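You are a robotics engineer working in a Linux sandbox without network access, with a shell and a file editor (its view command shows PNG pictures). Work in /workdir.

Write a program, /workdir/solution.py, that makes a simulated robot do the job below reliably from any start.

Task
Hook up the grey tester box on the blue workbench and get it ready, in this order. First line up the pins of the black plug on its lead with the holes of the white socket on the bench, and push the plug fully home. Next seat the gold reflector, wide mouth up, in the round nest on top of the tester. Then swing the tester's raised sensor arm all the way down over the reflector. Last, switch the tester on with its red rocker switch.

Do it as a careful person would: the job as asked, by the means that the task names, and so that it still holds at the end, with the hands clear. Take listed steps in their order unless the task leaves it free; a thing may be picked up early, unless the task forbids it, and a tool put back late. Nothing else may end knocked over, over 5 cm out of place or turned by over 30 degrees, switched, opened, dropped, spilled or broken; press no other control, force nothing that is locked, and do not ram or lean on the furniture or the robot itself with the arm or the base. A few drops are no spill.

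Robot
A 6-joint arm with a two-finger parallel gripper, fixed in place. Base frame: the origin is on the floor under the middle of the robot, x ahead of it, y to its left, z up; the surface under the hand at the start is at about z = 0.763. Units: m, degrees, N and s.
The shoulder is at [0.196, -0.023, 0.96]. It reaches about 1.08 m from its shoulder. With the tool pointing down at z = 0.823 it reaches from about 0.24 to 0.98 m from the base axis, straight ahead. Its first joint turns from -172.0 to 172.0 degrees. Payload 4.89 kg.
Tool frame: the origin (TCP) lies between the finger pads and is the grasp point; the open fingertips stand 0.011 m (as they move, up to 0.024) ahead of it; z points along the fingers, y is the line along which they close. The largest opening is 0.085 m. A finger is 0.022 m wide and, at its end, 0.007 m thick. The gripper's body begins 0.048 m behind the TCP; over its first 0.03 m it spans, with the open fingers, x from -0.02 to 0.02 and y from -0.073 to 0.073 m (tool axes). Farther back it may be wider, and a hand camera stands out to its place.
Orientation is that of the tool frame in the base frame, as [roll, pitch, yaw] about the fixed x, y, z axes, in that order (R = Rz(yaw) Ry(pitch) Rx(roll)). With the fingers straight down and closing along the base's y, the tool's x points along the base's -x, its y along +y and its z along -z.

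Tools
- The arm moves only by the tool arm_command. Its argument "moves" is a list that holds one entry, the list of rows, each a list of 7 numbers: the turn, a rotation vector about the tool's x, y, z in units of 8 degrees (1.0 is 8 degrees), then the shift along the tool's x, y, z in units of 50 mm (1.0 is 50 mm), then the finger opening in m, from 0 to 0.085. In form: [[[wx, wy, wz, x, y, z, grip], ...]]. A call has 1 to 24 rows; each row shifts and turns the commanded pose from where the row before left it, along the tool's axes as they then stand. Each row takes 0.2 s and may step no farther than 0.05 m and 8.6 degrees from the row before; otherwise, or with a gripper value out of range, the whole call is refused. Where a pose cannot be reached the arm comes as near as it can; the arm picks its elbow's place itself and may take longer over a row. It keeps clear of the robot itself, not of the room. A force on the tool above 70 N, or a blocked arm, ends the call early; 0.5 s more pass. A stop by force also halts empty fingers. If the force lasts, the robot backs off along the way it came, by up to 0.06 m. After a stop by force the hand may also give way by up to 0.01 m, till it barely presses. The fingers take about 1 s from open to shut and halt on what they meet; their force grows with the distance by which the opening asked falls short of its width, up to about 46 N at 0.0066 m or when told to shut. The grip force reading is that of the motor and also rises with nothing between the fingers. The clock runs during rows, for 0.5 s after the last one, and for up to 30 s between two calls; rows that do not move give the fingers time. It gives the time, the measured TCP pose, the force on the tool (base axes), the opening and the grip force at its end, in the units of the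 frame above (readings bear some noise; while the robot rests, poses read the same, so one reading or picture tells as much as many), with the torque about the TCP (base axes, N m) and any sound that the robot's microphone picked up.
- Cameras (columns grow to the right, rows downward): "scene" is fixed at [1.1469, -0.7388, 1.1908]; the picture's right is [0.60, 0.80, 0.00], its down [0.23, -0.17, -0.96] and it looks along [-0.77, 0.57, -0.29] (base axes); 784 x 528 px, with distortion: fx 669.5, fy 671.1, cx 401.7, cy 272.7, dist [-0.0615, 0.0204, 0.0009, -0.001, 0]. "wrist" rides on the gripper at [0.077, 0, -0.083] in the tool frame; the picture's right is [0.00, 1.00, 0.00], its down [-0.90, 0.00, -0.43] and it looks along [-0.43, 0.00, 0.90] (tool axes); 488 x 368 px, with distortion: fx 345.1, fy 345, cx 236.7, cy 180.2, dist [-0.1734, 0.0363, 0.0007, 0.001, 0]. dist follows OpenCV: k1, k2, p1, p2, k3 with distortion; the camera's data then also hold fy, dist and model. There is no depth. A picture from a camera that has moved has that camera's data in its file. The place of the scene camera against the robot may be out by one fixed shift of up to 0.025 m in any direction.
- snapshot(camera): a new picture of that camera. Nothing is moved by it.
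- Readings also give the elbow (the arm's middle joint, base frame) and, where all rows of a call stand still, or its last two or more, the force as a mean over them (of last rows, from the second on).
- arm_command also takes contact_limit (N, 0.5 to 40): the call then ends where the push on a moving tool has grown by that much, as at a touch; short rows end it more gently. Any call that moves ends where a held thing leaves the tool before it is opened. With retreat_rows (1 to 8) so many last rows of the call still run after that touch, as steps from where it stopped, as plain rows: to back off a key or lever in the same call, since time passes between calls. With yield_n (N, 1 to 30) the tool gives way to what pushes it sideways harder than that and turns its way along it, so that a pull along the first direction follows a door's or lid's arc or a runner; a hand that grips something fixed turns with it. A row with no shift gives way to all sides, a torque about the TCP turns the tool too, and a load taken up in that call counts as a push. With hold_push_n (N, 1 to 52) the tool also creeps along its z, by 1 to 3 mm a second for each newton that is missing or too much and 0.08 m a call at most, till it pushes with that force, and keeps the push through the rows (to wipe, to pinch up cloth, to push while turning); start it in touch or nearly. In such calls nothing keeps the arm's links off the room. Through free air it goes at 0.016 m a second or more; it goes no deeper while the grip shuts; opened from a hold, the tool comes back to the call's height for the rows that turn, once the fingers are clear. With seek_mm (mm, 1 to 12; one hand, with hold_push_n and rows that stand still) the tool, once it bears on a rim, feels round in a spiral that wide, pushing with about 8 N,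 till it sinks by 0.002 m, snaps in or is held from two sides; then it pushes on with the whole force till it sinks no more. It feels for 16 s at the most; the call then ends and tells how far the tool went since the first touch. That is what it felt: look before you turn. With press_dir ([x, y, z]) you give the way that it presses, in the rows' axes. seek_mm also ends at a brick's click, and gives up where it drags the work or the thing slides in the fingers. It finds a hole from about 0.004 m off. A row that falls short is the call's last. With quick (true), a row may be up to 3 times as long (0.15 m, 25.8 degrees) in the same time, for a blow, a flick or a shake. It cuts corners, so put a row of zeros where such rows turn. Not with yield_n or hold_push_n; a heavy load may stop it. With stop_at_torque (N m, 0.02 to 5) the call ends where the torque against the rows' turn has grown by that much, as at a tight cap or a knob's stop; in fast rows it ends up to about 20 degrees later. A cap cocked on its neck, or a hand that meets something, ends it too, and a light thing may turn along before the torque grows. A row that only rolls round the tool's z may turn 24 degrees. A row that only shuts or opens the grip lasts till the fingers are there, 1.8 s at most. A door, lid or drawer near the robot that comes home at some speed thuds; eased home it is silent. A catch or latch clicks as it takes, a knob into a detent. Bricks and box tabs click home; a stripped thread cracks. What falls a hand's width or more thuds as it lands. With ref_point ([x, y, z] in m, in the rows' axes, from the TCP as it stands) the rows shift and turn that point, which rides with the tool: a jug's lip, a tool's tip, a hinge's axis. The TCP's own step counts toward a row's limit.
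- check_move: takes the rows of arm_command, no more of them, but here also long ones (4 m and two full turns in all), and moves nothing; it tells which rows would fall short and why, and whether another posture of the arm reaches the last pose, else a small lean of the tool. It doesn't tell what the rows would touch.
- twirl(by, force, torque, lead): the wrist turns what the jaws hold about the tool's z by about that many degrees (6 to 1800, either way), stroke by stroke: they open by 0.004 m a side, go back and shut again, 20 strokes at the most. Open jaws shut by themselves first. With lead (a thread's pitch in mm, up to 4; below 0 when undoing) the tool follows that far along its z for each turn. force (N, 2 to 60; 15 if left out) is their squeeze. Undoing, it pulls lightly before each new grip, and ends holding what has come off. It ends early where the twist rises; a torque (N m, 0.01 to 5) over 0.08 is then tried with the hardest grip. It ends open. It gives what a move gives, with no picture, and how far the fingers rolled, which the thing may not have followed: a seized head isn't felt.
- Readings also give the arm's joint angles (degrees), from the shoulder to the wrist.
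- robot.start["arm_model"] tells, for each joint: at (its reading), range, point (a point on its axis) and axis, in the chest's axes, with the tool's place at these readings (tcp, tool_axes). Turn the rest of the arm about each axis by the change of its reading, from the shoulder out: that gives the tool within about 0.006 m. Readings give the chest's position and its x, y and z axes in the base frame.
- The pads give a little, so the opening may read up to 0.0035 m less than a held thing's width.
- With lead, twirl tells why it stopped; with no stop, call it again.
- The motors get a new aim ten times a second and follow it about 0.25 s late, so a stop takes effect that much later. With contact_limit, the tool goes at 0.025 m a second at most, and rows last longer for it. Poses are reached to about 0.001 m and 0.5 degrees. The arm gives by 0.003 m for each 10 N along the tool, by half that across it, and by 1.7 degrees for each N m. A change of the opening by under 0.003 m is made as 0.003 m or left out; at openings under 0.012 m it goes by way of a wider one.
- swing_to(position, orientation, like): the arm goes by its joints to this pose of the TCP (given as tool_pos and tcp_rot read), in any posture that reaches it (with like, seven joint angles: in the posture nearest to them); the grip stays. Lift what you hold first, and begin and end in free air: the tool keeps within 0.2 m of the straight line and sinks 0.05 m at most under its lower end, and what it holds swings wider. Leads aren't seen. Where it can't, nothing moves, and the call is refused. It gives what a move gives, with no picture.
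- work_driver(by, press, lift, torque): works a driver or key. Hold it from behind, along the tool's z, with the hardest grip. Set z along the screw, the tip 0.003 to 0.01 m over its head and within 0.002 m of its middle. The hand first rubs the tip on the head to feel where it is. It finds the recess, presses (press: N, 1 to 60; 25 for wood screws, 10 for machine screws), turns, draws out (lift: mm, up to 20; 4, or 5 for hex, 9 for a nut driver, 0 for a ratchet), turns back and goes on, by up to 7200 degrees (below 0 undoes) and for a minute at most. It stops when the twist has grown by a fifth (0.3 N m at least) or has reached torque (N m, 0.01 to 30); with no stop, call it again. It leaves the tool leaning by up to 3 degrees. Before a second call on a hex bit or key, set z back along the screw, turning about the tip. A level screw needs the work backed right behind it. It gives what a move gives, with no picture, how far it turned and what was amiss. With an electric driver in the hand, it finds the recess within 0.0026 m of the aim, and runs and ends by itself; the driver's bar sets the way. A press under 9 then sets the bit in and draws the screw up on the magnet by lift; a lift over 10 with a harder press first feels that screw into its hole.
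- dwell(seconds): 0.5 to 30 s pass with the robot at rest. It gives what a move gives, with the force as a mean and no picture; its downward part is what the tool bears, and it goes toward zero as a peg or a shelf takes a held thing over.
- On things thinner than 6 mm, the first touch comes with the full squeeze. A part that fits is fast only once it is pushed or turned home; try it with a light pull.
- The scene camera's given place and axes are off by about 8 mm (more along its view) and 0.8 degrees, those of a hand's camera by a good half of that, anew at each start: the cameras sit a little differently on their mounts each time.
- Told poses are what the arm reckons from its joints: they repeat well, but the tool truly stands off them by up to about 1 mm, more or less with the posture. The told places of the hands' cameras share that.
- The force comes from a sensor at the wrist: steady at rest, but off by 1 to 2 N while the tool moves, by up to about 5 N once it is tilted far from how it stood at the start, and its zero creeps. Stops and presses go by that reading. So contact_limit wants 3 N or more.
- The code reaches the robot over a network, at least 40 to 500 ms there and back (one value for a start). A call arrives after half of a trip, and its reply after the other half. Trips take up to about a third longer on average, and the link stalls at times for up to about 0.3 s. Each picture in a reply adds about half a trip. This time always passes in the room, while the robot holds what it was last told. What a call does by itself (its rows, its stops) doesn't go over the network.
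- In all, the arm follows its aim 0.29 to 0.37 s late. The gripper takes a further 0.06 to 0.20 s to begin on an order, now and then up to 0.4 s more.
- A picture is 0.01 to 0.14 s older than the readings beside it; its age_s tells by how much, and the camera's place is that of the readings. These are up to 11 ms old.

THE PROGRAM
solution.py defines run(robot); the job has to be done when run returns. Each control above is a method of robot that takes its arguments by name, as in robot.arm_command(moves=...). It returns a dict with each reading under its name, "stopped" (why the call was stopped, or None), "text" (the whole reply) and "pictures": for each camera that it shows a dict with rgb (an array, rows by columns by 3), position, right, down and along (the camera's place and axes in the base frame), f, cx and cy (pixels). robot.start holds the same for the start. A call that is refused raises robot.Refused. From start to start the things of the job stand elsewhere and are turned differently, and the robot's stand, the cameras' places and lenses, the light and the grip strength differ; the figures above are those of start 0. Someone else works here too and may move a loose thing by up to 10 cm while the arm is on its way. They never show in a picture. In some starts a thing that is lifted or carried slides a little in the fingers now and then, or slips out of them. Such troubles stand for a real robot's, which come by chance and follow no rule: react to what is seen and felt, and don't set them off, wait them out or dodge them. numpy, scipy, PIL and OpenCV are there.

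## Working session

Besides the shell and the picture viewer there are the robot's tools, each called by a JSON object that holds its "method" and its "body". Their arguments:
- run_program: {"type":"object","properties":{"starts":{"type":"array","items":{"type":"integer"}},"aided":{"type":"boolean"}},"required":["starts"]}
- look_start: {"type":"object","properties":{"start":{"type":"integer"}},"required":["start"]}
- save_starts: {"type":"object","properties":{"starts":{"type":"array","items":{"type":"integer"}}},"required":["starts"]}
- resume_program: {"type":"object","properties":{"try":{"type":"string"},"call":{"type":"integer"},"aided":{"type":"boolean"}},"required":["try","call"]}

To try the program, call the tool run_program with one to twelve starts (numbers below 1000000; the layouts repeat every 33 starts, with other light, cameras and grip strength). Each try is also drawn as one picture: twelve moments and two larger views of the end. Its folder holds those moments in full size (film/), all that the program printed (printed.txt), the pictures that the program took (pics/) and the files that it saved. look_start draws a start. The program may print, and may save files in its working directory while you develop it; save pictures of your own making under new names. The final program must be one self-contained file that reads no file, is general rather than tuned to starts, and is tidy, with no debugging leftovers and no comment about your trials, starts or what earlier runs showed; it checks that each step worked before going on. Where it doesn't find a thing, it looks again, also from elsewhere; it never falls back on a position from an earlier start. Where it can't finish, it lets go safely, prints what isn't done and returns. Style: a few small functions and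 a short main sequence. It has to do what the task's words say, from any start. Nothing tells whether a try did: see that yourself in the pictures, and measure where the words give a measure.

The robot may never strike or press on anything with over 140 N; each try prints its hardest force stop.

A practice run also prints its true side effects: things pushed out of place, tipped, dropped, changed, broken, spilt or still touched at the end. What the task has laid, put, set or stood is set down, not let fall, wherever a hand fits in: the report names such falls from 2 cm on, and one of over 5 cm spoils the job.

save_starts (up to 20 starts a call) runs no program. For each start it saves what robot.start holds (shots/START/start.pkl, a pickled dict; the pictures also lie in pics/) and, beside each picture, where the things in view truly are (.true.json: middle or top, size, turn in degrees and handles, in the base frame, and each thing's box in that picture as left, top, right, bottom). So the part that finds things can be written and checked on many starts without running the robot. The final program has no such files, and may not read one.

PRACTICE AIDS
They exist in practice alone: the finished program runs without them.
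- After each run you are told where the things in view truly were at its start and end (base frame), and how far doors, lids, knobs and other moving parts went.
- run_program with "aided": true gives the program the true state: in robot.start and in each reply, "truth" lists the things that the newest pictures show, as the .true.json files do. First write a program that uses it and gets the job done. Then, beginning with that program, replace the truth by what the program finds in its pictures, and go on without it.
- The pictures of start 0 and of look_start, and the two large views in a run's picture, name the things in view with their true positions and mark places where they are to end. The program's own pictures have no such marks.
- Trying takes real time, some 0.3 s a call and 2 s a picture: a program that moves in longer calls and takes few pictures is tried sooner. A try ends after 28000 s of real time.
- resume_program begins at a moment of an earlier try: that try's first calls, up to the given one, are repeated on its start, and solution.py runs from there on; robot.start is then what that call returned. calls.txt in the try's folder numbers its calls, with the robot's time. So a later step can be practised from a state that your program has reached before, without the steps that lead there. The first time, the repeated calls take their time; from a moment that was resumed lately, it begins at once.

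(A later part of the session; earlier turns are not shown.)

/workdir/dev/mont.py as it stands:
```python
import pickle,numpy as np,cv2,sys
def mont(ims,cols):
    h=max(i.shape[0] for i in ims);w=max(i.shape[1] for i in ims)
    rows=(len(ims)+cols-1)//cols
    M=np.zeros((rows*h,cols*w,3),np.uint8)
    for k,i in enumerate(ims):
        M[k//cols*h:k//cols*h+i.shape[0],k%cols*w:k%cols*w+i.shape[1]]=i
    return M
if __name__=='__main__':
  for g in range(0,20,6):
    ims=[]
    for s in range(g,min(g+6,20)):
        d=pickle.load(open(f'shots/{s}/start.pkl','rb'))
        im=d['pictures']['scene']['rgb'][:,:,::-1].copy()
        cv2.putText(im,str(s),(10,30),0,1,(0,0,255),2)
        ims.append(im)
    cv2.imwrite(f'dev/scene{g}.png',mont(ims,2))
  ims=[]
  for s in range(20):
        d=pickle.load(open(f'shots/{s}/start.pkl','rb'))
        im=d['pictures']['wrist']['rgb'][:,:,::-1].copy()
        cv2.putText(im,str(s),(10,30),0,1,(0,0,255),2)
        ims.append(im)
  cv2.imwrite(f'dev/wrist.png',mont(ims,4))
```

View /workdir/dev/m0.png

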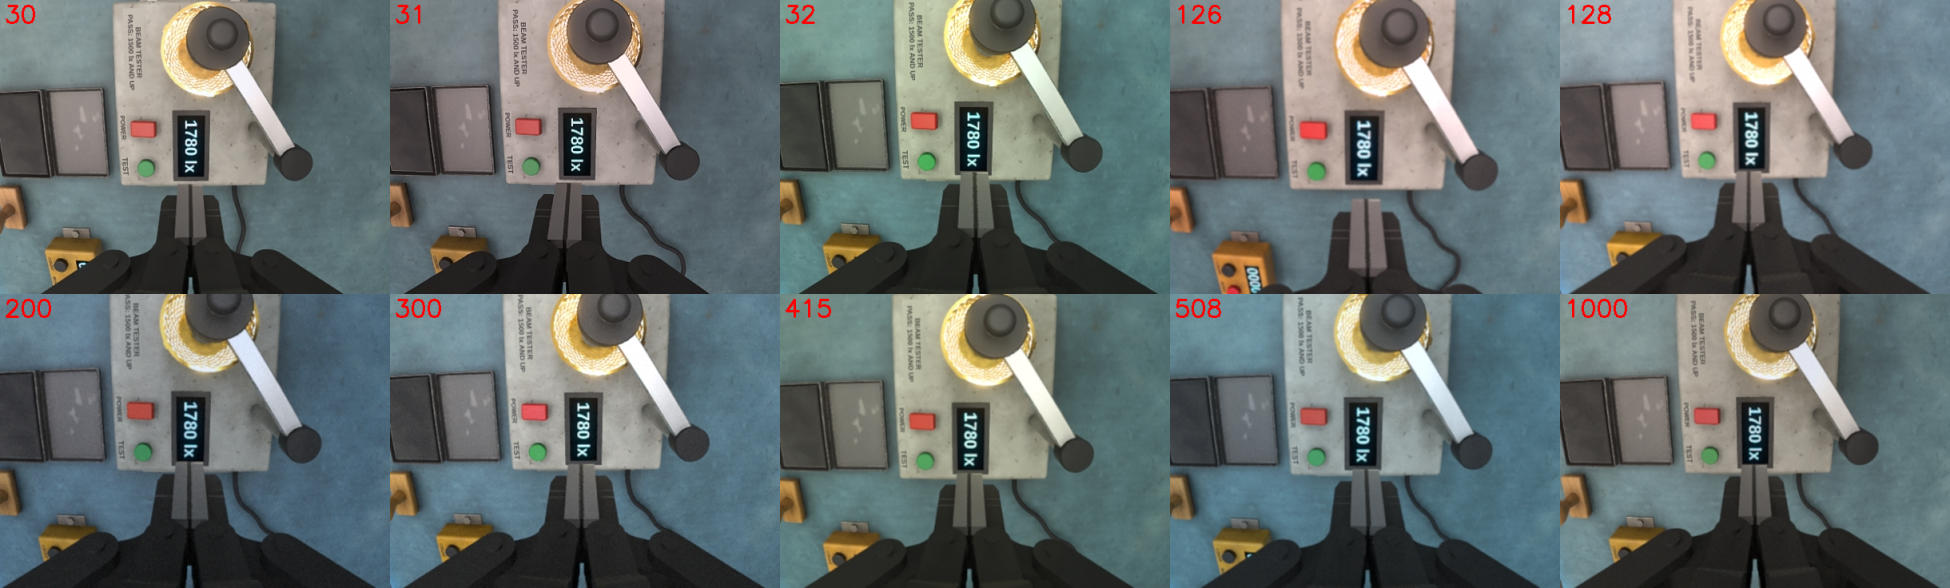

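View /workdir/runs/034_start31/film.png

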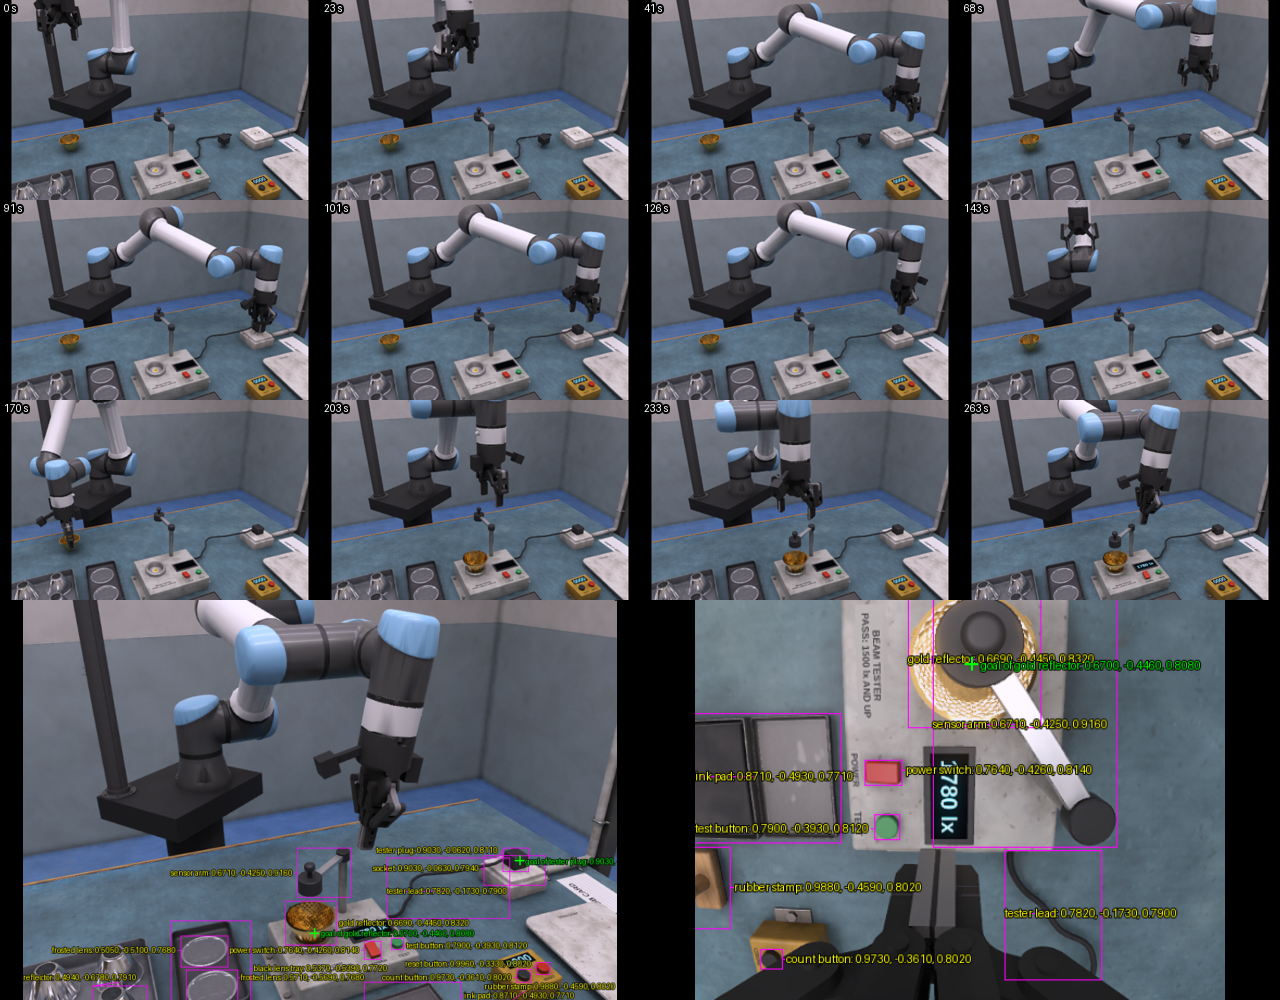

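{"method": "run_program", "body": {"starts": [4821,17350,26093,58114,90467,133702,271828,314159,480021,602214,777001,918273]}}

```text
start 4821: the program ran to its end; ended at 245 s after 123 calls; force stops 0; side effects: none; picture: runs/035_start4821/film.png
truly, at the start (base frame, m): tester plug middle [0.689, -0.133, 0.788], turned 128.0 degrees; socket middle [0.862, -0.056, 0.794], turned 49.0 degrees; gold reflector middle [0.316, -0.39, 0.787], turned 101.0 degrees; tester nest top [0.616, -0.431, 0.808], turned 49.0 degrees; sensor arm middle [0.569, -0.299, 0.916], turned to 120.0 degrees (shut 0.0, open 120.0); power switch middle [0.71, -0.413, 0.814], turned to -12.0 degrees (shut -12.0, open 12.0); frosted lens middle [0.449, -0.489, 0.769], turned 49.0 degrees; black lens tray middle [0.48, -0.518, 0.772], turned 46.0 degrees
truly, at the end (base frame, m): tester plug middle [0.862, -0.056, 0.811], turned 49.0 degrees; socket middle [0.862, -0.056, 0.794], turned 49.0 degrees; gold reflector middle [0.616, -0.431, 0.832], turned 89.0 degrees; tester nest top [0.616, -0.431, 0.808], turned 49.0 degrees; sensor arm middle [0.618, -0.409, 0.916], turned to -0.0 degrees (shut 0.0, open 120.0); power switch middle [0.711, -0.414, 0.814], turned to 12.0 degrees (shut -12.0, open 12.0); test button middle [0.738, -0.382, 0.813], slid to -0.0 (shut 0.0, open 0.003); ink pad middle [0.814, -0.484, 0.772], turned 49.0 degrees; tester lead middle [0.745, -0.166, 0.784]; count button middle [0.922, -0.356, 0.803], slid to -0.0 (shut 0.0, open 0.003); frosted lens middle [0.513, -0.549, 0.769], turned 49.0 degrees; reset button middle [0.945, -0.329, 0.803], slid to -0.0 (shut 0.0, open 0.003); rubber stamp middle [0.933, -0.455, 0.802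], turned 49.0 degrees; black lens tray middle [0.48, -0.518, 0.772], turned 46.0 degrees; frosted lens middle [0.449, -0.489, 0.769], turned 49.0 degrees; bagged clear lens middle [0.628, -0.72, 0.778], turned 134.0 degrees
truly, parts that move: sensor arm turns from 0 (shut) to 120 (open) degrees: 120 at the start, -0 to 120 on the way, -0 at the end; power switch turns from -12 (shut) to 12 (open) degrees: -12 at the start, -12 to 12 on the way, 12 at the end; test button slides from 0 (shut) to 3 (open) mm: -0 at the start, -0 to -0 on the way, -0 at the end; count button slides from 0 (shut) to 3 (open) mm: -0 at the start, -0 to -0 on the way, -0 at the end; reset button slides from 0 (shut) to 3 (open) mm: -0 at the start, -0 to -0 on the way, -0 at the end; bench scale tare button slides from 0 (shut) to 2 (open) mm: -0 at the start, -0 to -0 on the way, -0 at the end

start 17350: the program ran to its end; ended at 231 s after 113 calls; force stops 0; side effects: none; picture: runs/035_start17350/film.png
truly, at the start (base frame, m): tester plug middle [0.867, -0.25, 0.791], turned 92.0 degrees; socket middle [0.892, -0.097, 0.798], turned 46.0 degrees; gold reflector middle [0.313, -0.297, 0.79], turned -69.0 degrees; tester nest top [0.628, -0.461, 0.812], turned 46.0 degrees; sensor arm middle [0.588, -0.327, 0.92], turned to 120.0 degrees (shut 0.0, open 120.0); power switch middle [0.723, -0.447, 0.817], turned to -12.0 degrees (shut -12.0, open 12.0)
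truly, at the end (base frame, m): tester plug middle [0.892, -0.097, 0.814], turned 46.0 degrees; socket middle [0.892, -0.097, 0.798], turned 46.0 degrees; gold reflector middle [0.626, -0.461, 0.835], turned 156.0 degrees; tester nest top [0.628, -0.461, 0.812], turned 46.0 degrees; sensor arm middle [0.631, -0.439, 0.92], turned to -0.0 degrees (shut 0.0, open 120.0); power switch middle [0.724, -0.448, 0.817], turned to 12.0 degrees (shut -12.0, open 12.0); test button middle [0.752, -0.417, 0.816], slid to -0.0 (shut 0.0, open 0.003); ink pad middle [0.824, -0.523, 0.775], turned 46.0 degrees; tester lead middle [0.771, -0.204, 0.786]; count button middle [0.937, -0.4, 0.806], slid to -0.0 (shut 0.0, open 0.003); frosted lens middle [0.52, -0.574, 0.772], turned 46.0 degrees; reset button middle [0.962, -0.374, 0.806], slid to -0.0 (shut 0.0, open 0.003); rubber stamp middle [0.944, -0.499, 0.806], turned 46.0 degrees; black lens tray middle [0.488, -0.542, 0.776], turned 43.0 degrees; frosted lens middle [0.459, -0.511, 0.772], turned 46.0 degrees; bagged clear lens middle [0.627, -0.75, 0.781], turned 131.0 degrees
truly, parts that move: sensor arm turns from 0 (shut) to 120 (open) degrees: 120 at the start, -0 to 120 on the way, -0 at the end; power switch turns from -12 (shut) to 12 (open) degrees: -12 at the start, -12 to 12 on the way, 12 at the end; test button slides from 0 (shut) to 3 (open) mm: -0 at the start, -0 to -0 on the way, -0 at the end; count button slides from 0 (shut) to 3 (open) mm: -0 at the start, -0 to -0 on the way, -0 at the end; reset button slides from 0 (shut) to 3 (open) mm: -0 at the start, -0 to -0 on the way, -0 at the end; bench scale tare button slides from 0 (shut) to 2 (open) mm: -0 at the start, -0 to -0 on the way, -0 at the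 end

start 26093: the program ran to its end; ended at 286 s after 114 calls; force stops 0; side effects: none; picture: runs/035_start26093/film.png
truly, at the start (base frame, m): tester plug middle [0.744, -0.419, 0.784], turned -148.0 degrees; socket middle [0.813, -0.195, 0.791], turned 40.0 degrees; gold reflector middle [0.1, -0.382, 0.783], turned -132.0 degrees; tester nest top [0.51, -0.526, 0.805], turned 40.0 degrees; sensor arm middle [0.485, -0.389, 0.912], turned to 120.0 degrees (shut 0.0, open 120.0); power switch middle [0.606, -0.524, 0.81], turned to -12.0 degrees (shut -12.0, open 12.0); reflector middle [0.24, -0.649, 0.787], turned -148.0 degrees; frosted lens middle [0.336, -0.557, 0.765], turned 40.0 degrees; reflector middle [0.171, -0.71, 0.787], turned -124.0 degrees; black lens tray middle [0.362, -0.591, 0.769], turned 37.0 degrees; reflector middle [0.293, -0.719, 0.787], turned 175.0 degrees; frosted lens middle [0.39, -0.627, 0.765], turned 40.0 degrees
truly, at the end (base frame, m): tester plug middle [0.813, -0.195, 0.807], turned 40.0 degrees; socket middle [0.813, -0.195, 0.791], turned 40.0 degrees; gold reflector middle [0.509, -0.525, 0.828], turned -23.0 degrees; tester nest top [0.51, -0.526, 0.805], turned 40.0 degrees; sensor arm middle [0.516, -0.505, 0.912], turned to -0.0 degrees (shut 0.0, open 120.0); power switch middle [0.607, -0.525, 0.81], turned to 12.0 degrees (shut -12.0, open 12.0); test button middle [0.638, -0.497, 0.809], slid to -0.0 (shut 0.0, open 0.003); ink pad middle [0.698, -0.611, 0.768], turned 40.0 degrees; tester lead middle [0.677, -0.282, 0.779]; count button middle [0.824, -0.501, 0.799], slid to -0.0 (shut 0.0, open 0.003); frosted lens middle [0.39, -0.627, 0.765], turned 40.0 degrees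; reset button middle [0.852, -0.478, 0.799], slid to -0.0 (shut 0.0, open 0.003); rubber stamp middle [0.819, -0.6, 0.799], turned 40.0 degrees; black lens tray middle [0.362, -0.591, 0.769], turned 37.0 degrees; frosted lens middle [0.336, -0.557, 0.765], turned 40.0 degrees; lens bag middle [0.46, -0.811, 0.77]
truly, parts that move: sensor arm turns from 0 (shut) to 120 (open) degrees: 120 at the start, -0 to 120 on the way, -0 at the end; power switch turns from -12 (shut) to 12 (open) degrees: -12 at the start, -12 to 12 on the way, 12 at the end; test button slides from 0 (shut) to 3 (open) mm: -0 at the start, -0 to -0 on the way, -0 at the end; count button slides from 0 (shut) to 3 (open) mm: -0 at the start, -0 to -0 on the way, -0 at the end; reset button slides from 0 (shut) to 3 (open) mm: -0 at the start, -0 to -0 on the way, -0 at the end; bench scale tare button slides from 0 (shut) to 2 (open) mm: -0 at the start, -0 to -0 on the way, -0 at the end

start 58114: the program ran to its end; ended at 226 s after 112 calls; force stops 0; side effects: none; picture: runs/035_start58114/film.png
truly, at the start (base frame, m): tester plug middle [0.768, -0.309, 0.793], turned -75.0 degrees; socket middle [0.843, -0.186, 0.799], turned 44.0 degrees; gold reflector middle [0.214, -0.462, 0.792], turned -117.0 degrees; tester nest top [0.563, -0.537, 0.813], turned 44.0 degrees; sensor arm middle [0.529, -0.402, 0.921], turned to 120.0 degrees (shut 0.0, open 120.0); power switch middle [0.658, -0.528, 0.819], turned to -12.0 degrees (shut -12.0, open 12.0); reflector middle [0.302, -0.679, 0.796], turned -144.0 degrees; frosted lens middle [0.392, -0.58, 0.773], turned 44.0 degrees; reflector middle [0.237, -0.744, 0.796], turned -120.0 degrees; black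 lens tray middle [0.42, -0.612, 0.777], turned 41.0 degrees; reflector middle [0.36, -0.745, 0.796], turned 179.0 degrees; frosted lens middle [0.45, -0.646, 0.773], turned 44.0 degrees; grey work tray middle [0.272, -0.775, 0.783], turned 46.0 degrees; reflector middle [0.177, -0.806, 0.796], turned 107.0 degrees; reflector middle [0.303, -0.803, 0.796], turned 73.0 degrees
truly, at the end (base frame, m): tester plug middle [0.843, -0.186, 0.816], turned 44.0 degrees; socket middle [0.843, -0.186, 0.799], turned 44.0 degrees; gold reflector middle [0.562, -0.537, 0.837], turned 139.0 degrees; tester nest top [0.563, -0.537, 0.813], turned 44.0 degrees; sensor arm middle [0.567, -0.516, 0.921], turned to -0.0 degrees (shut 0.0, open 120.0); power switch middle [0.659, -0.529, 0.819], turned to 12.0 degrees (shut -12.0, open 12.0); test button middle [0.689, -0.5, 0.817], slid to -0.0 (shut 0.0, open 0.003); ink pad middle [0.756, -0.609, 0.776], turned 44.0 degrees; tester lead middle [0.709, -0.28, 0.795]; count button middle [0.874, -0.491, 0.807], slid to -0.0 (shut 0.0, open 0.003); frosted lens middle [0.45, -0.646, 0.773], turned 44.0 degrees; reset button middle [0.9, -0.466, 0.807], slid to -0.0 (shut 0.0, open 0.003); rubber stamp middle [0.877, -0.59, 0.807], turned 44.0 degrees; black lens tray middle [0.42, -0.612, 0.777], turned 41.0 degrees; frosted lens middle [0.392, -0.58, 0.773], turned 44.0 degrees; bagged clear lens middle [0.549, -0.826, 0.783], turned 129.0 degrees
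truly, parts that move: sensor arm turns from 0 (shut) to 120 (open) degrees: 120 at the start, -0 to 120 on the way, -0 at the end; power switch turns from -12 (shut) to 12 (open) degrees: -12 at the start, -12 to 12 on the way, 12 at the end; test button slides from 0 (shut) to 3 (open) mm: -0 at the start, -0 to -0 on the way, -0 at the end; count button slides from 0 (shut) to 3 (open) mm: -0 at the start, -0 to -0 on the way, -0 at the end; reset button slides from 0 (shut) to 3 (open) mm: -0 at the start, -0 to -0 on the way, -0 at the end; bench scale tare button slides from 0 (shut) to 2 (open) mm: -0 at the start, -0 to -0 on the way, -0 at the end

start 90467: the program ran to its end; ended at 302 s after 126 calls; force stops 0; side effects: none; picture: runs/035_start90467/film.png
truly, at the start (base frame, m): tester plug middle [0.758, -0.354, 0.788], turned -142.0 degrees; socket middle [0.864, -0.182, 0.794], turned 41.0 degrees; gold reflector middle [0.372, -0.205, 0.787], turned -80.0 degrees; tester nest top [0.566, -0.517, 0.808], turned 41.0 degrees; sensor arm middle [0.54, -0.38, 0.916], turned to 120.0 degrees (shut 0.0, open 120.0); power switch middle [0.662, -0.513, 0.814], turned to -12.0 degrees (shut -12.0, open 12.0); frosted lens middle [0.393, -0.55, 0.768], turned 41.0 degrees; black lens tray middle [0.419, -0.584, 0.772], turned 38.0 degrees; reflector middle [0.297, -0.644, 0.791], turned -148.0 degrees; frosted lens middle [0.447, -0.619, 0.768], turned 41.0 degrees; reflector middle [0.352, -0.713, 0.791], turned 176.0 degrees; reflector middle [0.23, -0.706, 0.791], turned -123.0 degrees
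truly, at the end (base frame, m): tester plug middle [0.865, -0.181, 0.811], turned 41.0 degrees; socket middle [0.864, -0.182, 0.794], turned 41.0 degrees; gold reflector middle [0.567, -0.516, 0.832], turned 56.0 degrees; tester nest top [0.566, -0.517, 0.808], turned 41.0 degrees; sensor arm middle [0.572, -0.496, 0.916], turned to -0.0 degrees (shut 0.0, open 120.0); power switch middle [0.663, -0.514, 0.814], turned to 12.0 degrees (shut -12.0, open 12.0); test button middle [0.694, -0.486, 0.812], slid to -0.0 (shut 0.0, open 0.003); ink pad middle [0.755, -0.599, 0.771], turned 41.0 degrees; tester lead middle [0.73, -0.266, 0.788]; count button middle [0.88, -0.488, 0.802], slid to -0.0 (shut 0.0, open 0.003); reset button middle [0.907, -0.464, 0.802], slid to -0.0 (shut 0.0, open 0.003); rubber stamp middle [0.876, -0.587, 0.802], turned 41.0 degrees; black lens tray middle [0.419, -0.584, 0.772], turned 38.0 degrees; bench scale middle [1.014, -0.356, 0.772], turned 37.0 degrees
truly, parts that move: sensor arm turns from 0 (shut) to 120 (open) degrees: 120 at the start, -0 to 120 on the way, -0 at the end; power switch turns from -12 (shut) to 12 (open) degrees: -12 at the start, -12 to 12 on the way, 12 at the end; test button slides from 0 (shut) to 3 (open) mm: -0 at the start, -0 to -0 on the way, -0 at the end; reset button slides from 0 (shut) to 3 (open) mm: -0 at the start, -0 to -0 on the way, -0 at the end; count button slides from 0 (shut) to 3 (open) mm: -0 at the start, -0 to -0 on the way, -0 at the end; bench scale tare button slides from 0 (shut) to 2 (open) mm: -0 at the start, -0 to -0 on the way, -0 at the end

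start 133702: the program ran to its end; ended at 256 s after 125 calls; force stops 0; side effects: none; picture: runs/035_start133702/film.png
truly, at the start (base frame, m): tester plug middle [0.674, -0.172, 0.792], turned -45.0 degrees; socket middle [0.838, -0.132, 0.798], turned 43.0 degrees; gold reflector middle [0.306, -0.36, 0.791], turned 140.0 degrees; tester nest top [0.55, -0.477, 0.812], turned 43.0 degrees; sensor arm middle [0.519, -0.341, 0.92], turned to 120.0 degrees (shut 0.0, open 120.0); power switch middle [0.645, -0.47, 0.818], turned to -12.0 degrees (shut -12.0, open 12.0); tester lead middle [0.603, -0.23, 0.781]; test button middle [0.677, -0.442, 0.817], slid to -0.0 (shut 0.0, open 0.003)
truly, at the end (base frame, m): tester plug middle [0.838, -0.132, 0.815], turned 42.0 degrees; socket middle [0.838, -0.132, 0.798], turned 43.0 degrees; gold reflector middle [0.549, -0.476, 0.836], turned 5.0 degrees; tester nest top [0.55, -0.477, 0.812], turned 43.0 degrees; sensor arm middle [0.555, -0.456, 0.92], turned to -0.0 degrees (shut 0.0, open 120.0); power switch middle [0.646, -0.471, 0.818], turned to 12.0 degrees (shut -12.0, open 12.0); test button middle [0.677, -0.442, 0.817], slid to -0.0 (shut 0.0, open 0.003); ink pad middle [0.742, -0.553, 0.775], turned 43.0 degrees; tester lead middle [0.701, -0.224, 0.795]; count button middle [0.863, -0.437, 0.807], slid to -0.0 (shut 0.0, open 0.003); frosted lens middle [0.434, -0.583, 0.773], turned 43.0 degrees; rubber stamp middle [0.863, -0.536, 0.806], turned 43.0 degrees; black lens tray middle [0.405, -0.549, 0.776], turned 40.0 degrees; frosted lens middle [0.378, -0.515, 0.773], turned 43.0 degrees; reflector middle [0.286, -0.612, 0.795], turned -146.0 degrees
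truly, parts that move: sensor arm turns from 0 (shut) to 120 (open) degrees: 120 at the start, -0 to 120 on the way, -0 at the end; power switch turns from -12 (shut) to 12 (open) degrees: -12 at the start, -12 to 12 on the way, 12 at the end; test button slides from 0 (shut) to 3 (open) mm: -0 at the start, -0 to -0 on the way, -0 at the end; reset button slides from 0 (shut) to 3 (open) mm: -0 at the start, -0 to -0 on the way, -0 at the end; count button slides from 0 (shut) to 3 (open) mm: -0 at the start, -0 to -0 on the way, -0 at the end; bench scale tare button slides from 0 (shut) to 2 (open) mm: -0 at the start, -0 to -0 on the way, -0 at the end

start 271828: the program ran to its end; ended at 240 s after 118 calls; force stops 0; side effects: none; picture: runs/035_start271828/film.png
truly, at the start (base frame, m): tester plug middle [0.599, -0.269, 0.783], turned -82.0 degrees; socket middle [0.835, -0.132, 0.791], turned 46.0 degrees; gold reflector middle [0.187, -0.355, 0.783], turned -5.0 degrees; tester nest top [0.571, -0.496, 0.805], turned 46.0 degrees; sensor arm middle [0.531, -0.362, 0.913], turned to 120.0 degrees (shut 0.0, open 120.0); power switch middle [0.666, -0.483, 0.81], turned to -12.0 degrees (shut -12.0, open 12.0); tester lead middle [0.582, -0.268, 0.773]; frosted lens middle [0.402, -0.546, 0.765], turned 46.0 degrees; black lens tray middle [0.432, -0.577, 0.769], turned 43.0 degrees; frosted lens middle [0.463, -0.61, 0.765], turned 46.0 degrees; reflector middle [0.317, -0.649, 0.787], turned -142.0 degrees
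truly, at the end (base frame, m): tester plug middle [0.835, -0.132, 0.807], turned 46.0 degrees; socket middle [0.835, -0.132, 0.791], turned 46.0 degrees; gold reflector middle [0.57, -0.496, 0.828], turned 161.0 degrees; tester nest top [0.571, -0.496, 0.805], turned 46.0 degrees; sensor arm middle [0.575, -0.475, 0.913], turned to -0.0 degrees (shut 0.0, open 120.0); power switch middle [0.667, -0.484, 0.81], turned to 12.0 degrees (shut -12.0, open 12.0); test button middle [0.696, -0.453, 0.809], slid to -0.0 (shut 0.0, open 0.003); ink pad middle [0.768, -0.559, 0.768], turned 46.0 degrees; tester lead middle [0.704, -0.23, 0.795]; count button middle [0.88, -0.435, 0.799], slid to -0.0 (shut 0.0, open 0.003); frosted lens middle [0.463, -0.61, 0.765], turned 46.0 degrees; rubber stamp middle [0.887, -0.534, 0.799], turned 46.0 degrees; black lens tray middle [0.432, -0.577, 0.769], turned 43.0 degrees; frosted lens middle [0.402, -0.546, 0.765], turned 46.0 degrees; lens bag middle [0.554, -0.785, 0.77]; reflector middle [0.378, -0.713, 0.787], turned -178.0 degrees
truly, parts that move: sensor arm turns from 0 (shut) to 120 (open) degrees: 120 at the start, -0 to 120 on the way, -0 at the end; power switch turns from -12 (shut) to 12 (open) degrees: -12 at the start, -12 to 12 on the way, 12 at the end; test button slides from 0 (shut) to 3 (open) mm: -0 at the start, -0 to -0 on the way, -0 at the end; reset button slides from 0 (shut) to 3 (open) mm: -0 at the start, -0 to -0 on the way, -0 at the end; count button slides from 0 (shut) to 3 (open) mm: -0 at the start, -0 to -0 on the way, -0 at the end; bench scale tare button slides from 0 (shut) to 2 (open) mm: -0 at the start, -0 to -0 on the way, -0 at the end

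start 314159: the program ran to its end; ended at 234 s after 118 calls; force stops 0; side effects: none; picture: runs/035_start314159/film.png
truly, at the start (base frame, m): tester plug middle [0.74, -0.135, 0.774], turned -16.0 degrees; socket middle [0.88, -0.063, 0.781], turned 49.0 degrees; gold reflector middle [0.323, -0.286, 0.774], turned -178.0 degrees; tester nest top [0.63, -0.436, 0.795], turned 49.0 degrees; sensor arm middle [0.585, -0.304, 0.903], turned to 120.0 degrees (shut 0.0, open 120.0); power switch middle [0.724, -0.419, 0.801], turned to -12.0 degrees (shut -12.0, open 12.0); tester lead middle [0.657, -0.195, 0.764]
truly, at the end (base frame, m): tester plug middle [0.88, -0.063, 0.798], turned 48.0 degrees; socket middle [0.88, -0.063, 0.781], turned 49.0 degrees; gold reflector middle [0.63, -0.437, 0.819], turned 48.0 degrees; tester nest top [0.63, -0.436, 0.795], turned 49.0 degrees; sensor arm middle [0.633, -0.415, 0.903], turned to -0.0 degrees (shut 0.0, open 120.0); power switch middle [0.725, -0.42, 0.801], turned to 12.0 degrees (shut -12.0, open 12.0); test button middle [0.752, -0.388, 0.799], slid to -0.0 (shut 0.0, open 0.003); ink pad middle [0.828, -0.491, 0.758], turned 49.0 degrees; tester lead middle [0.754, -0.168, 0.778]; count button middle [0.937, -0.364, 0.789], slid to -0.0 (shut 0.0, open 0.003); frosted lens middle [0.526, -0.554, 0.755], turned 49.0 degrees; black lens tray middle [0.494, -0.522, 0.759], turned 46.0 degrees; rubber stamp middle [0.947, -0.462, 0.789], turned 49.0 degrees; frosted lens middle [0.463, -0.492, 0.755], turned 49.0 degrees; bagged clear lens middle [0.64, -0.725, 0.765], turned 134.0 degrees; lens bag middle [0.623, -0.725, 0.76]
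truly, parts that move: sensor arm turns from 0 (shut) to 120 (open) degrees: 120 at the start, -0 to 120 on the way, -0 at the end; power switch turns from -12 (shut) to 12 (open) degrees: -12 at the start, -12 to 12 on the way, 12 at the end; test button slides from 0 (shut) to 3 (open) mm: -0 at the start, -0 to -0 on the way, -0 at the end; count button slides from 0 (shut) to 3 (open) mm: -0 at the start, -0 to -0 on the way, -0 at the end; reset button slides from 0 (shut) to 3 (open) mm: -0 at the start, -0 to -0 on the way, -0 at the end; bench scale tare button slides from 0 (shut) to 2 (open) mm: -0 at the start, -0 to -0 on the way, -0 at the end

start 480021: the program ran to its end; ended at 244 s after 113 calls; force stops 0; side effects: none; picture: runs/035_start480021/film.png
truly, at the start (base frame, m): tester plug middle [0.688, -0.133, 0.788], turned 128.0 degrees; socket middle [0.862, -0.056, 0.794], turned 49.0 degrees; gold reflector middle [0.316, -0.39, 0.787], turned 100.0 degrees; tester nest top [0.615, -0.431, 0.808], turned 49.0 degrees; sensor arm middle [0.569, -0.299, 0.916], turned to 120.0 degrees (shut 0.0, open 120.0); power switch middle [0.709, -0.413, 0.814], turned to -12.0 degrees (shut -12.0, open 12.0)
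truly, at the end (base frame, m): tester plug middle [0.862, -0.056, 0.811], turned 49.0 degrees; socket middle [0.862, -0.056, 0.794], turned 49.0 degrees; gold reflector middle [0.617, -0.432, 0.832], turned -92.0 degrees; tester nest top [0.615, -0.431, 0.808], turned 49.0 degrees; sensor arm middle [0.618, -0.41, 0.916], turned to -0.0 degrees (shut 0.0, open 120.0); power switch middle [0.71, -0.414, 0.814], turned to 12.0 degrees (shut -12.0, open 12.0); test button middle [0.737, -0.382, 0.813], slid to -0.0 (shut 0.0, open 0.003); ink pad middle [0.814, -0.485, 0.772], turned 49.0 degrees; tester lead middle [0.745, -0.166, 0.784]; count button middle [0.921, -0.357, 0.803], slid to -0.0 (shut 0.0, open 0.003); frosted lens middle [0.512, -0.55, 0.769], turned 49.0 degrees; reset button middle [0.945, -0.329, 0.803], slid to -0.0 (shut 0.0, open 0.003); rubber stamp middle [0.932, -0.455, 0.802], turned 49.0 degrees; black lens tray middle [0.48, -0.519, 0.772], turned 46.0 degrees; frosted lens middle [0.449, -0.489, 0.769], turned 49.0 degrees; reflector middle [0.432, -0.656, 0.791], turned -175.0 degrees
truly, parts that move: sensor arm turns from 0 (shut) to 120 (open) degrees: 120 at the start, -0 to 120 on the way, -0 at the end; power switch turns from -12 (shut) to 12 (open) degrees: -12 at the start, -12 to 12 on the way, 12 at the end; test button slides from 0 (shut) to 3 (open) mm: -0 at the start, -0 to -0 on the way, -0 at the end; count button slides from 0 (shut) to 3 (open) mm: -0 at the start, -0 to -0 on the way, -0 at the end; reset button slides from 0 (shut) to 3 (open) mm: -0 at the start, -0 to -0 on the way, -0 at the end; bench scale tare button slides from 0 (shut) to 2 (open) mm: -0 at the start, -0 to -0 on the way, -0 at the end

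start 602214: the program ran to its end; ended at 265 s after 129 calls; force stops 0; side effects: none; picture: runs/035_start602214/film.png
truly, at the start (base frame, m): tester plug middle [0.639, -0.315, 0.788], turned 158.0 degrees; socket middle [0.814, -0.123, 0.795], turned 46.0 degrees; gold reflector middle [0.187, -0.528, 0.787], turned 10.0 degrees; tester nest top [0.545, -0.483, 0.809], turned 46.0 degrees; sensor arm middle [0.507, -0.348, 0.916], turned to 120.0 degrees (shut 0.0, open 120.0); power switch middle [0.64, -0.471, 0.814], turned to -12.0 degrees (shut -12.0, open 12.0); test button middle [0.67, -0.441, 0.813], slid to -0.0 (shut 0.0, open 0.003); tester lead middle [0.681, -0.288, 0.777]; frosted lens middle [0.375, -0.53, 0.769], turned 46.0 degrees; black lens tray middle [0.404, -0.562, 0.773], turned 43.0 degrees; frosted lens middle [0.435, -0.595, 0.769], turned 46.0 degrees; reflector middle [0.288, -0.632, 0.791], turned -143.0 degrees
truly, at the end (base frame, m): tester plug middle [0.814, -0.123, 0.811], turned 45.0 degrees; socket middle [0.814, -0.123, 0.795], turned 46.0 degrees; gold reflector middle [0.546, -0.483, 0.832], turned -99.0 degrees; tester nest top [0.545, -0.483, 0.809], turned 46.0 degrees; sensor arm middle [0.549, -0.461, 0.916], turned to -0.0 degrees (shut 0.0, open 120.0); power switch middle [0.641, -0.472, 0.814], turned to 12.0 degrees (shut -12.0, open 12.0); test button middle [0.67, -0.441, 0.813], slid to -0.0 (shut 0.0, open 0.003); ink pad middle [0.74, -0.548, 0.772], turned 46.0 degrees; tester lead middle [0.717, -0.247, 0.795]; count button middle [0.855, -0.427, 0.803], slid to -0.0 (shut 0.0, open 0.003); frosted lens middle [0.435, -0.595, 0.769], turned 46.0 degrees; reset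 button middle [0.88, -0.401, 0.803], slid to -0.0 (shut 0.0, open 0.003); rubber stamp middle [0.86, -0.526, 0.803], turned 46.0 degrees; black lens tray middle [0.404, -0.562, 0.773], turned 43.0 degrees; frosted lens middle [0.375, -0.53, 0.769], turned 46.0 degrees; lens bag middle [0.523, -0.771, 0.774]
truly, parts that move: sensor arm turns from 0 (shut) to 120 (open) degrees: 120 at the start, -0 to 120 on the way, -0 at the end; power switch turns from -12 (shut) to 12 (open) degrees: -12 at the start, -12 to 12 on the way, 12 at the end; test button slides from 0 (shut) to 3 (open) mm: -0 at the start, -0 to -0 on the way, -0 at the end; reset button slides from 0 (shut) to 3 (open) mm: -0 at the start, -0 to -0 on the way, -0 at the end; count button slides from 0 (shut) to 3 (open) mm: -0 at the start, -0 to -0 on the way, -0 at the end; bench scale tare button slides from 0 (shut) to 2 (open) mm: -0 at the start, -0 to -0 on the way, -0 at the end

start 777001: the program ran to its end; ended at 261 s after 116 calls; force stops 0; side effects: none; picture: runs/035_start777001/film.png
truly, at the start (base frame, m): tester plug middle [0.717, -0.121, 0.791], turned -82.0 degrees; socket middle [0.868, -0.014, 0.797], turned 51.0 degrees; gold reflector middle [0.419, -0.12, 0.79], turned 130.0 degrees; tester nest top [0.634, -0.398, 0.811], turned 51.0 degrees; sensor arm middle [0.584, -0.268, 0.919], turned to 120.0 degrees (shut 0.0, open 120.0); power switch middle [0.728, -0.377, 0.817], turned to -12.0 degrees (shut -12.0, open 12.0); reflector middle [0.393, -0.571, 0.794], turned -137.0 degrees; frosted lens middle [0.47, -0.462, 0.772], turned 51.0 degrees; reflector middle [0.337, -0.644, 0.794], turned -113.0 degrees; black lens tray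 middle [0.502, -0.49, 0.775], turned 48.0 degrees; reflector middle [0.459, -0.629, 0.794], turned -173.0 degrees; frosted lens middle [0.536, -0.52, 0.772], turned 51.0 degrees
truly, at the end (base frame, m): tester plug middle [0.868, -0.014, 0.814], turned 51.0 degrees; socket middle [0.868, -0.014, 0.797], turned 51.0 degrees; gold reflector middle [0.633, -0.399, 0.835], turned 91.0 degrees; tester nest top [0.634, -0.398, 0.811], turned 51.0 degrees; sensor arm middle [0.636, -0.377, 0.919], turned to -0.0 degrees (shut 0.0, open 120.0); power switch middle [0.729, -0.378, 0.817], turned to 12.0 degrees (shut -12.0, open 12.0); test button middle [0.755, -0.345, 0.816], slid to -0.0 (shut 0.0, open 0.003); ink pad middle [0.835, -0.445, 0.774], turned 51.0 degrees; tester lead middle [0.745, -0.125, 0.796]; count button middle [0.937, -0.313, 0.806], slid to -0.0 (shut 0.0, open 0.003); frosted lens middle [0.536, -0.52, 0.772], turned 51.0 degrees; reset button middle [0.96, -0.285, 0.806], slid to -0.0 (shut 0.0, open 0.003); rubber stamp middle [0.952, -0.411, 0.805], turned 51.0 degrees; black lens tray middle [0.502, -0.49, 0.775], turned 48.0 degrees; frosted lens middle [0.47, -0.462, 0.772], turned 51.0 degrees; bagged clear lens middle [0.657, -0.686, 0.781], turned 136.0 degrees
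truly, parts that move: sensor arm turns from 0 (shut) to 120 (open) degrees: 120 at the start, -0 to 120 on the way, -0 at the end; power switch turns from -12 (shut) to 12 (open) degrees: -12 at the start, -12 to 12 on the way, 12 at the end; test button slides from 0 (shut) to 3 (open) mm: -0 at the start, -0 to -0 on the way, -0 at the end; count button slides from 0 (shut) to 3 (open) mm: -0 at the start, -0 to -0 on the way, -0 at the end; reset button slides from 0 (shut) to 3 (open) mm: -0 at the start, -0 to -0 on the way, -0 at the end; bench scale tare button slides from 0 (shut) to 2 (open) mm: -0 at the start, -0 to -0 on the way, -0 at the end

start 918273: the program ran to its end; ended at 249 s after 117 calls; force stops 0; side effects: none; picture: runs/035_start918273/film.png
truly, at the start (base frame, m): tester plug middle [0.785, -0.266, 0.775], turned 56.0 degrees; socket middle [0.826, -0.111, 0.782], turned 50.0 degrees; gold reflector middle [0.249, -0.29, 0.774], turned -116.0 degrees; tester nest top [0.583, -0.489, 0.796], turned 50.0 degrees; sensor arm middle [0.535, -0.357, 0.903], turned to 120.0 degrees (shut 0.0, open 120.0); power switch middle [0.676, -0.47, 0.801], turned to -12.0 degrees (shut -12.0, open 12.0)
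truly, at the end (base frame, m): tester plug middle [0.826, -0.111, 0.798], turned 50.0 degrees; socket middle [0.826, -0.111, 0.782], turned 50.0 degrees; gold reflector middle [0.581, -0.488, 0.819], turned 132.0 degrees; tester nest top [0.583, -0.489, 0.796], turned 50.0 degrees; sensor arm middle [0.585, -0.467, 0.903], turned to -0.0 degrees (shut 0.0, open 120.0); power switch middle [0.678, -0.471, 0.801], turned to 12.0 degrees (shut -12.0, open 12.0); test button middle [0.704, -0.439, 0.8], slid to -0.0 (shut 0.0, open 0.003); ink pad middle [0.782, -0.541, 0.759], turned 50.0 degrees; tester lead middle [0.707, -0.222, 0.77]; count button middle [0.888, -0.411, 0.79], slid to -0.0 (shut 0.0, open 0.003); frosted lens middle [0.481, -0.608, 0.756], turned 50.0 degrees; reset button middle [0.911, -0.384, 0.79], slid to -0.0 (shut 0.0, open 0.003); rubber stamp middle [0.9, -0.51, 0.789], turned 50.0 degrees; black lens tray middle [0.448, -0.578, 0.759], turned 47.0 degrees; frosted lens middle [0.416, -0.548, 0.756], turned 50.0 degrees; bench scale middle [1.001, -0.26, 0.759], turned 46.0 degrees
truly, parts that move: sensor arm turns from 0 (shut) to 120 (open) degrees: 120 at the start, -0 to 120 on the way, -0 at the end; power switch turns from -12 (shut) to 12 (open) degrees: -12 at the start, -12 to 12 on the way, 12 at the end; test button slides from 0 (shut) to 3 (open) mm: -0 at the start, -0 to -0 on the way, -0 at the end; count button slides from 0 (shut) to 3 (open) mm: -0 at the start, -0 to -0 on the way, -0 at the end; reset button slides from 0 (shut) to 3 (open) mm: -0 at the start, -0 to -0 on the way, -0 at the end; bench scale tare button slides from 0 (shut) to 2 (open) mm: -0 at the start, -0 to -0 on the way, -0 at the end
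```

```bash
cd /workdir/runs; for d in 035_*; do echo $d "printed bytes:" $(wc -c < $d/printed.txt) "check_move:" $(grep -c check_move $d/calls.txt) $(grep check_move $d/calls.txt | cut -d' ' -f1 | tr '\n' ' '); done; cmp ../solution.py ../dev/main.py && cmp ../solution.py 034_start30/solution.py && cmp ../solution.py 035_start4821/solution.py && echo same; cd ../dev; python - <<'E'
import cv2,glob
from mont import mont
ims=[]
for d in sorted(glob.glob('/workdir/runs/035_*')):
    f=sorted(glob.glob(d+'/pics/*wrist*.png'))[-1]
    im=cv2.imread(f); cv2.putText(im,d.split('start')[1],(5,28),0,1,(0,0,255),2); ims.append(cv2.resize(im,(300,226),interpolation=cv2.INTER_AREA))
cv2.imwrite('m0.png',mont(ims,6))
E
```

```text
035_start133702 printed bytes: 0 check_move: 5 42 79 86 87 91
035_start17350 printed bytes: 0 check_move: 5 30 67 74 75 79
035_start26093 printed bytes: 0 check_move: 5 30 69 75 76 80
035_start271828 printed bytes: 0 check_move: 5 34 71 78 79 83
035_start314159 printed bytes: 0 check_move: 5 36 73 80 81 85
035_start480021 printed bytes: 0 check_move: 5 30 67 74 75 78
035_start4821 printed bytes: 0 check_move: 5 40 77 84 85 89
035_start58114 printed bytes: 0 check_move: 5 30 67 74 75 79
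035_start602214 printed bytes: 0 check_move: 5 46 83 90 91 95
035_start777001 printed bytes: 0 check_move: 5 32 69 76 77 81
035_start90467 printed bytes: 0 check_move: 5 42 80 87 88 92
035_start918273 printed bytes: 0 check_move: 5 34 71 78 79 83
same
```

View /workdir/dev/m0.png

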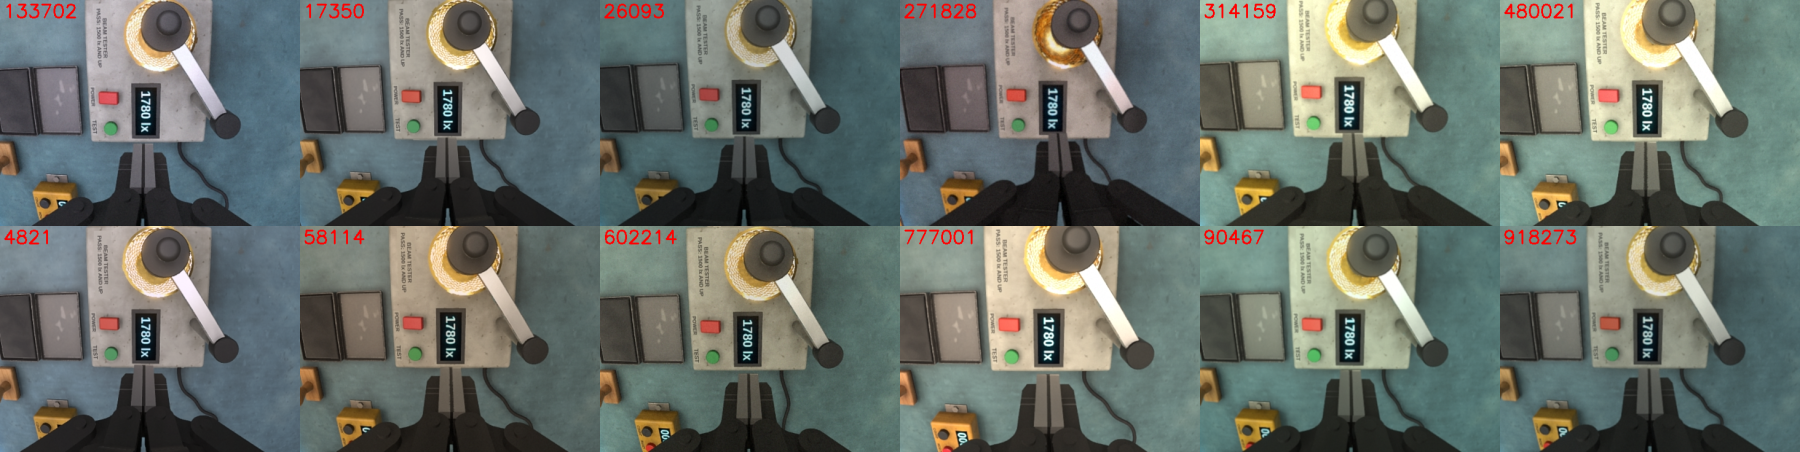

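```bash
cd /workdir/dev; python - <<'E'
import cv2,glob,numpy as np
d='/workdir/runs/035_start271828'
a=cv2.imread(sorted(glob.glob(d+'/pics/*wrist*.png'))[-1]); b=cv2.imread(sorted(glob.glob(d+'/film/*.png'))[-1])
a=cv2.resize(a[:220,120:400],None,fx=2.2,fy=2.2,interpolation=cv2.INTER_CUBIC)
b=cv2.resize(b,(int(b.shape[1]*a.shape[0]/b.shape[0]),a.shape[0]))
cv2.imwrite('m0.png',np.hstack([a,b]))
E
```

```text
(no output)
```

View /workdir/dev/m0.png

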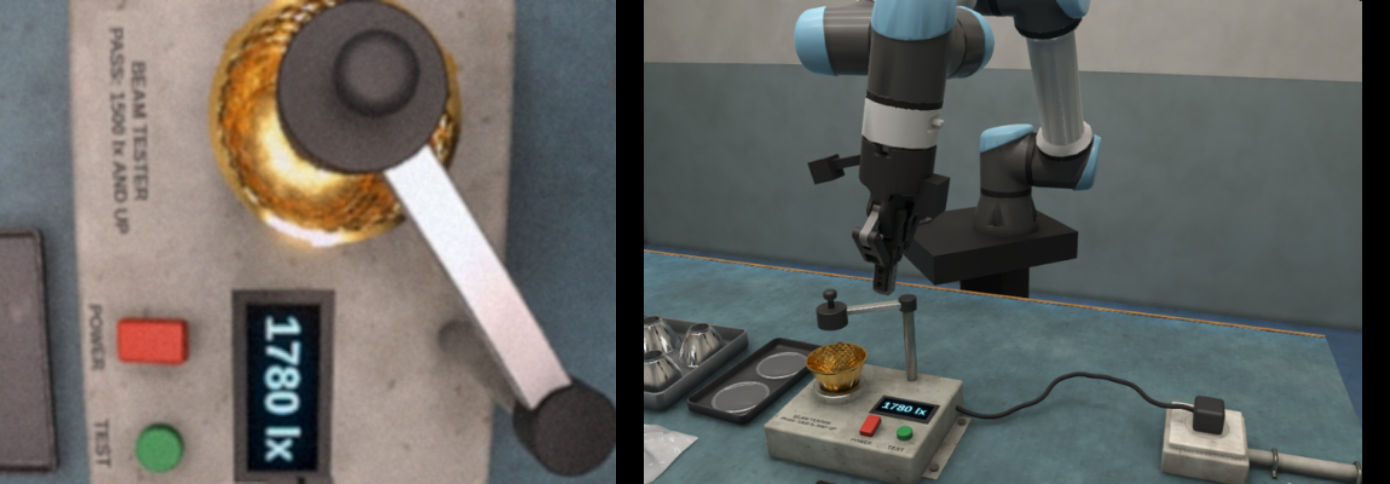

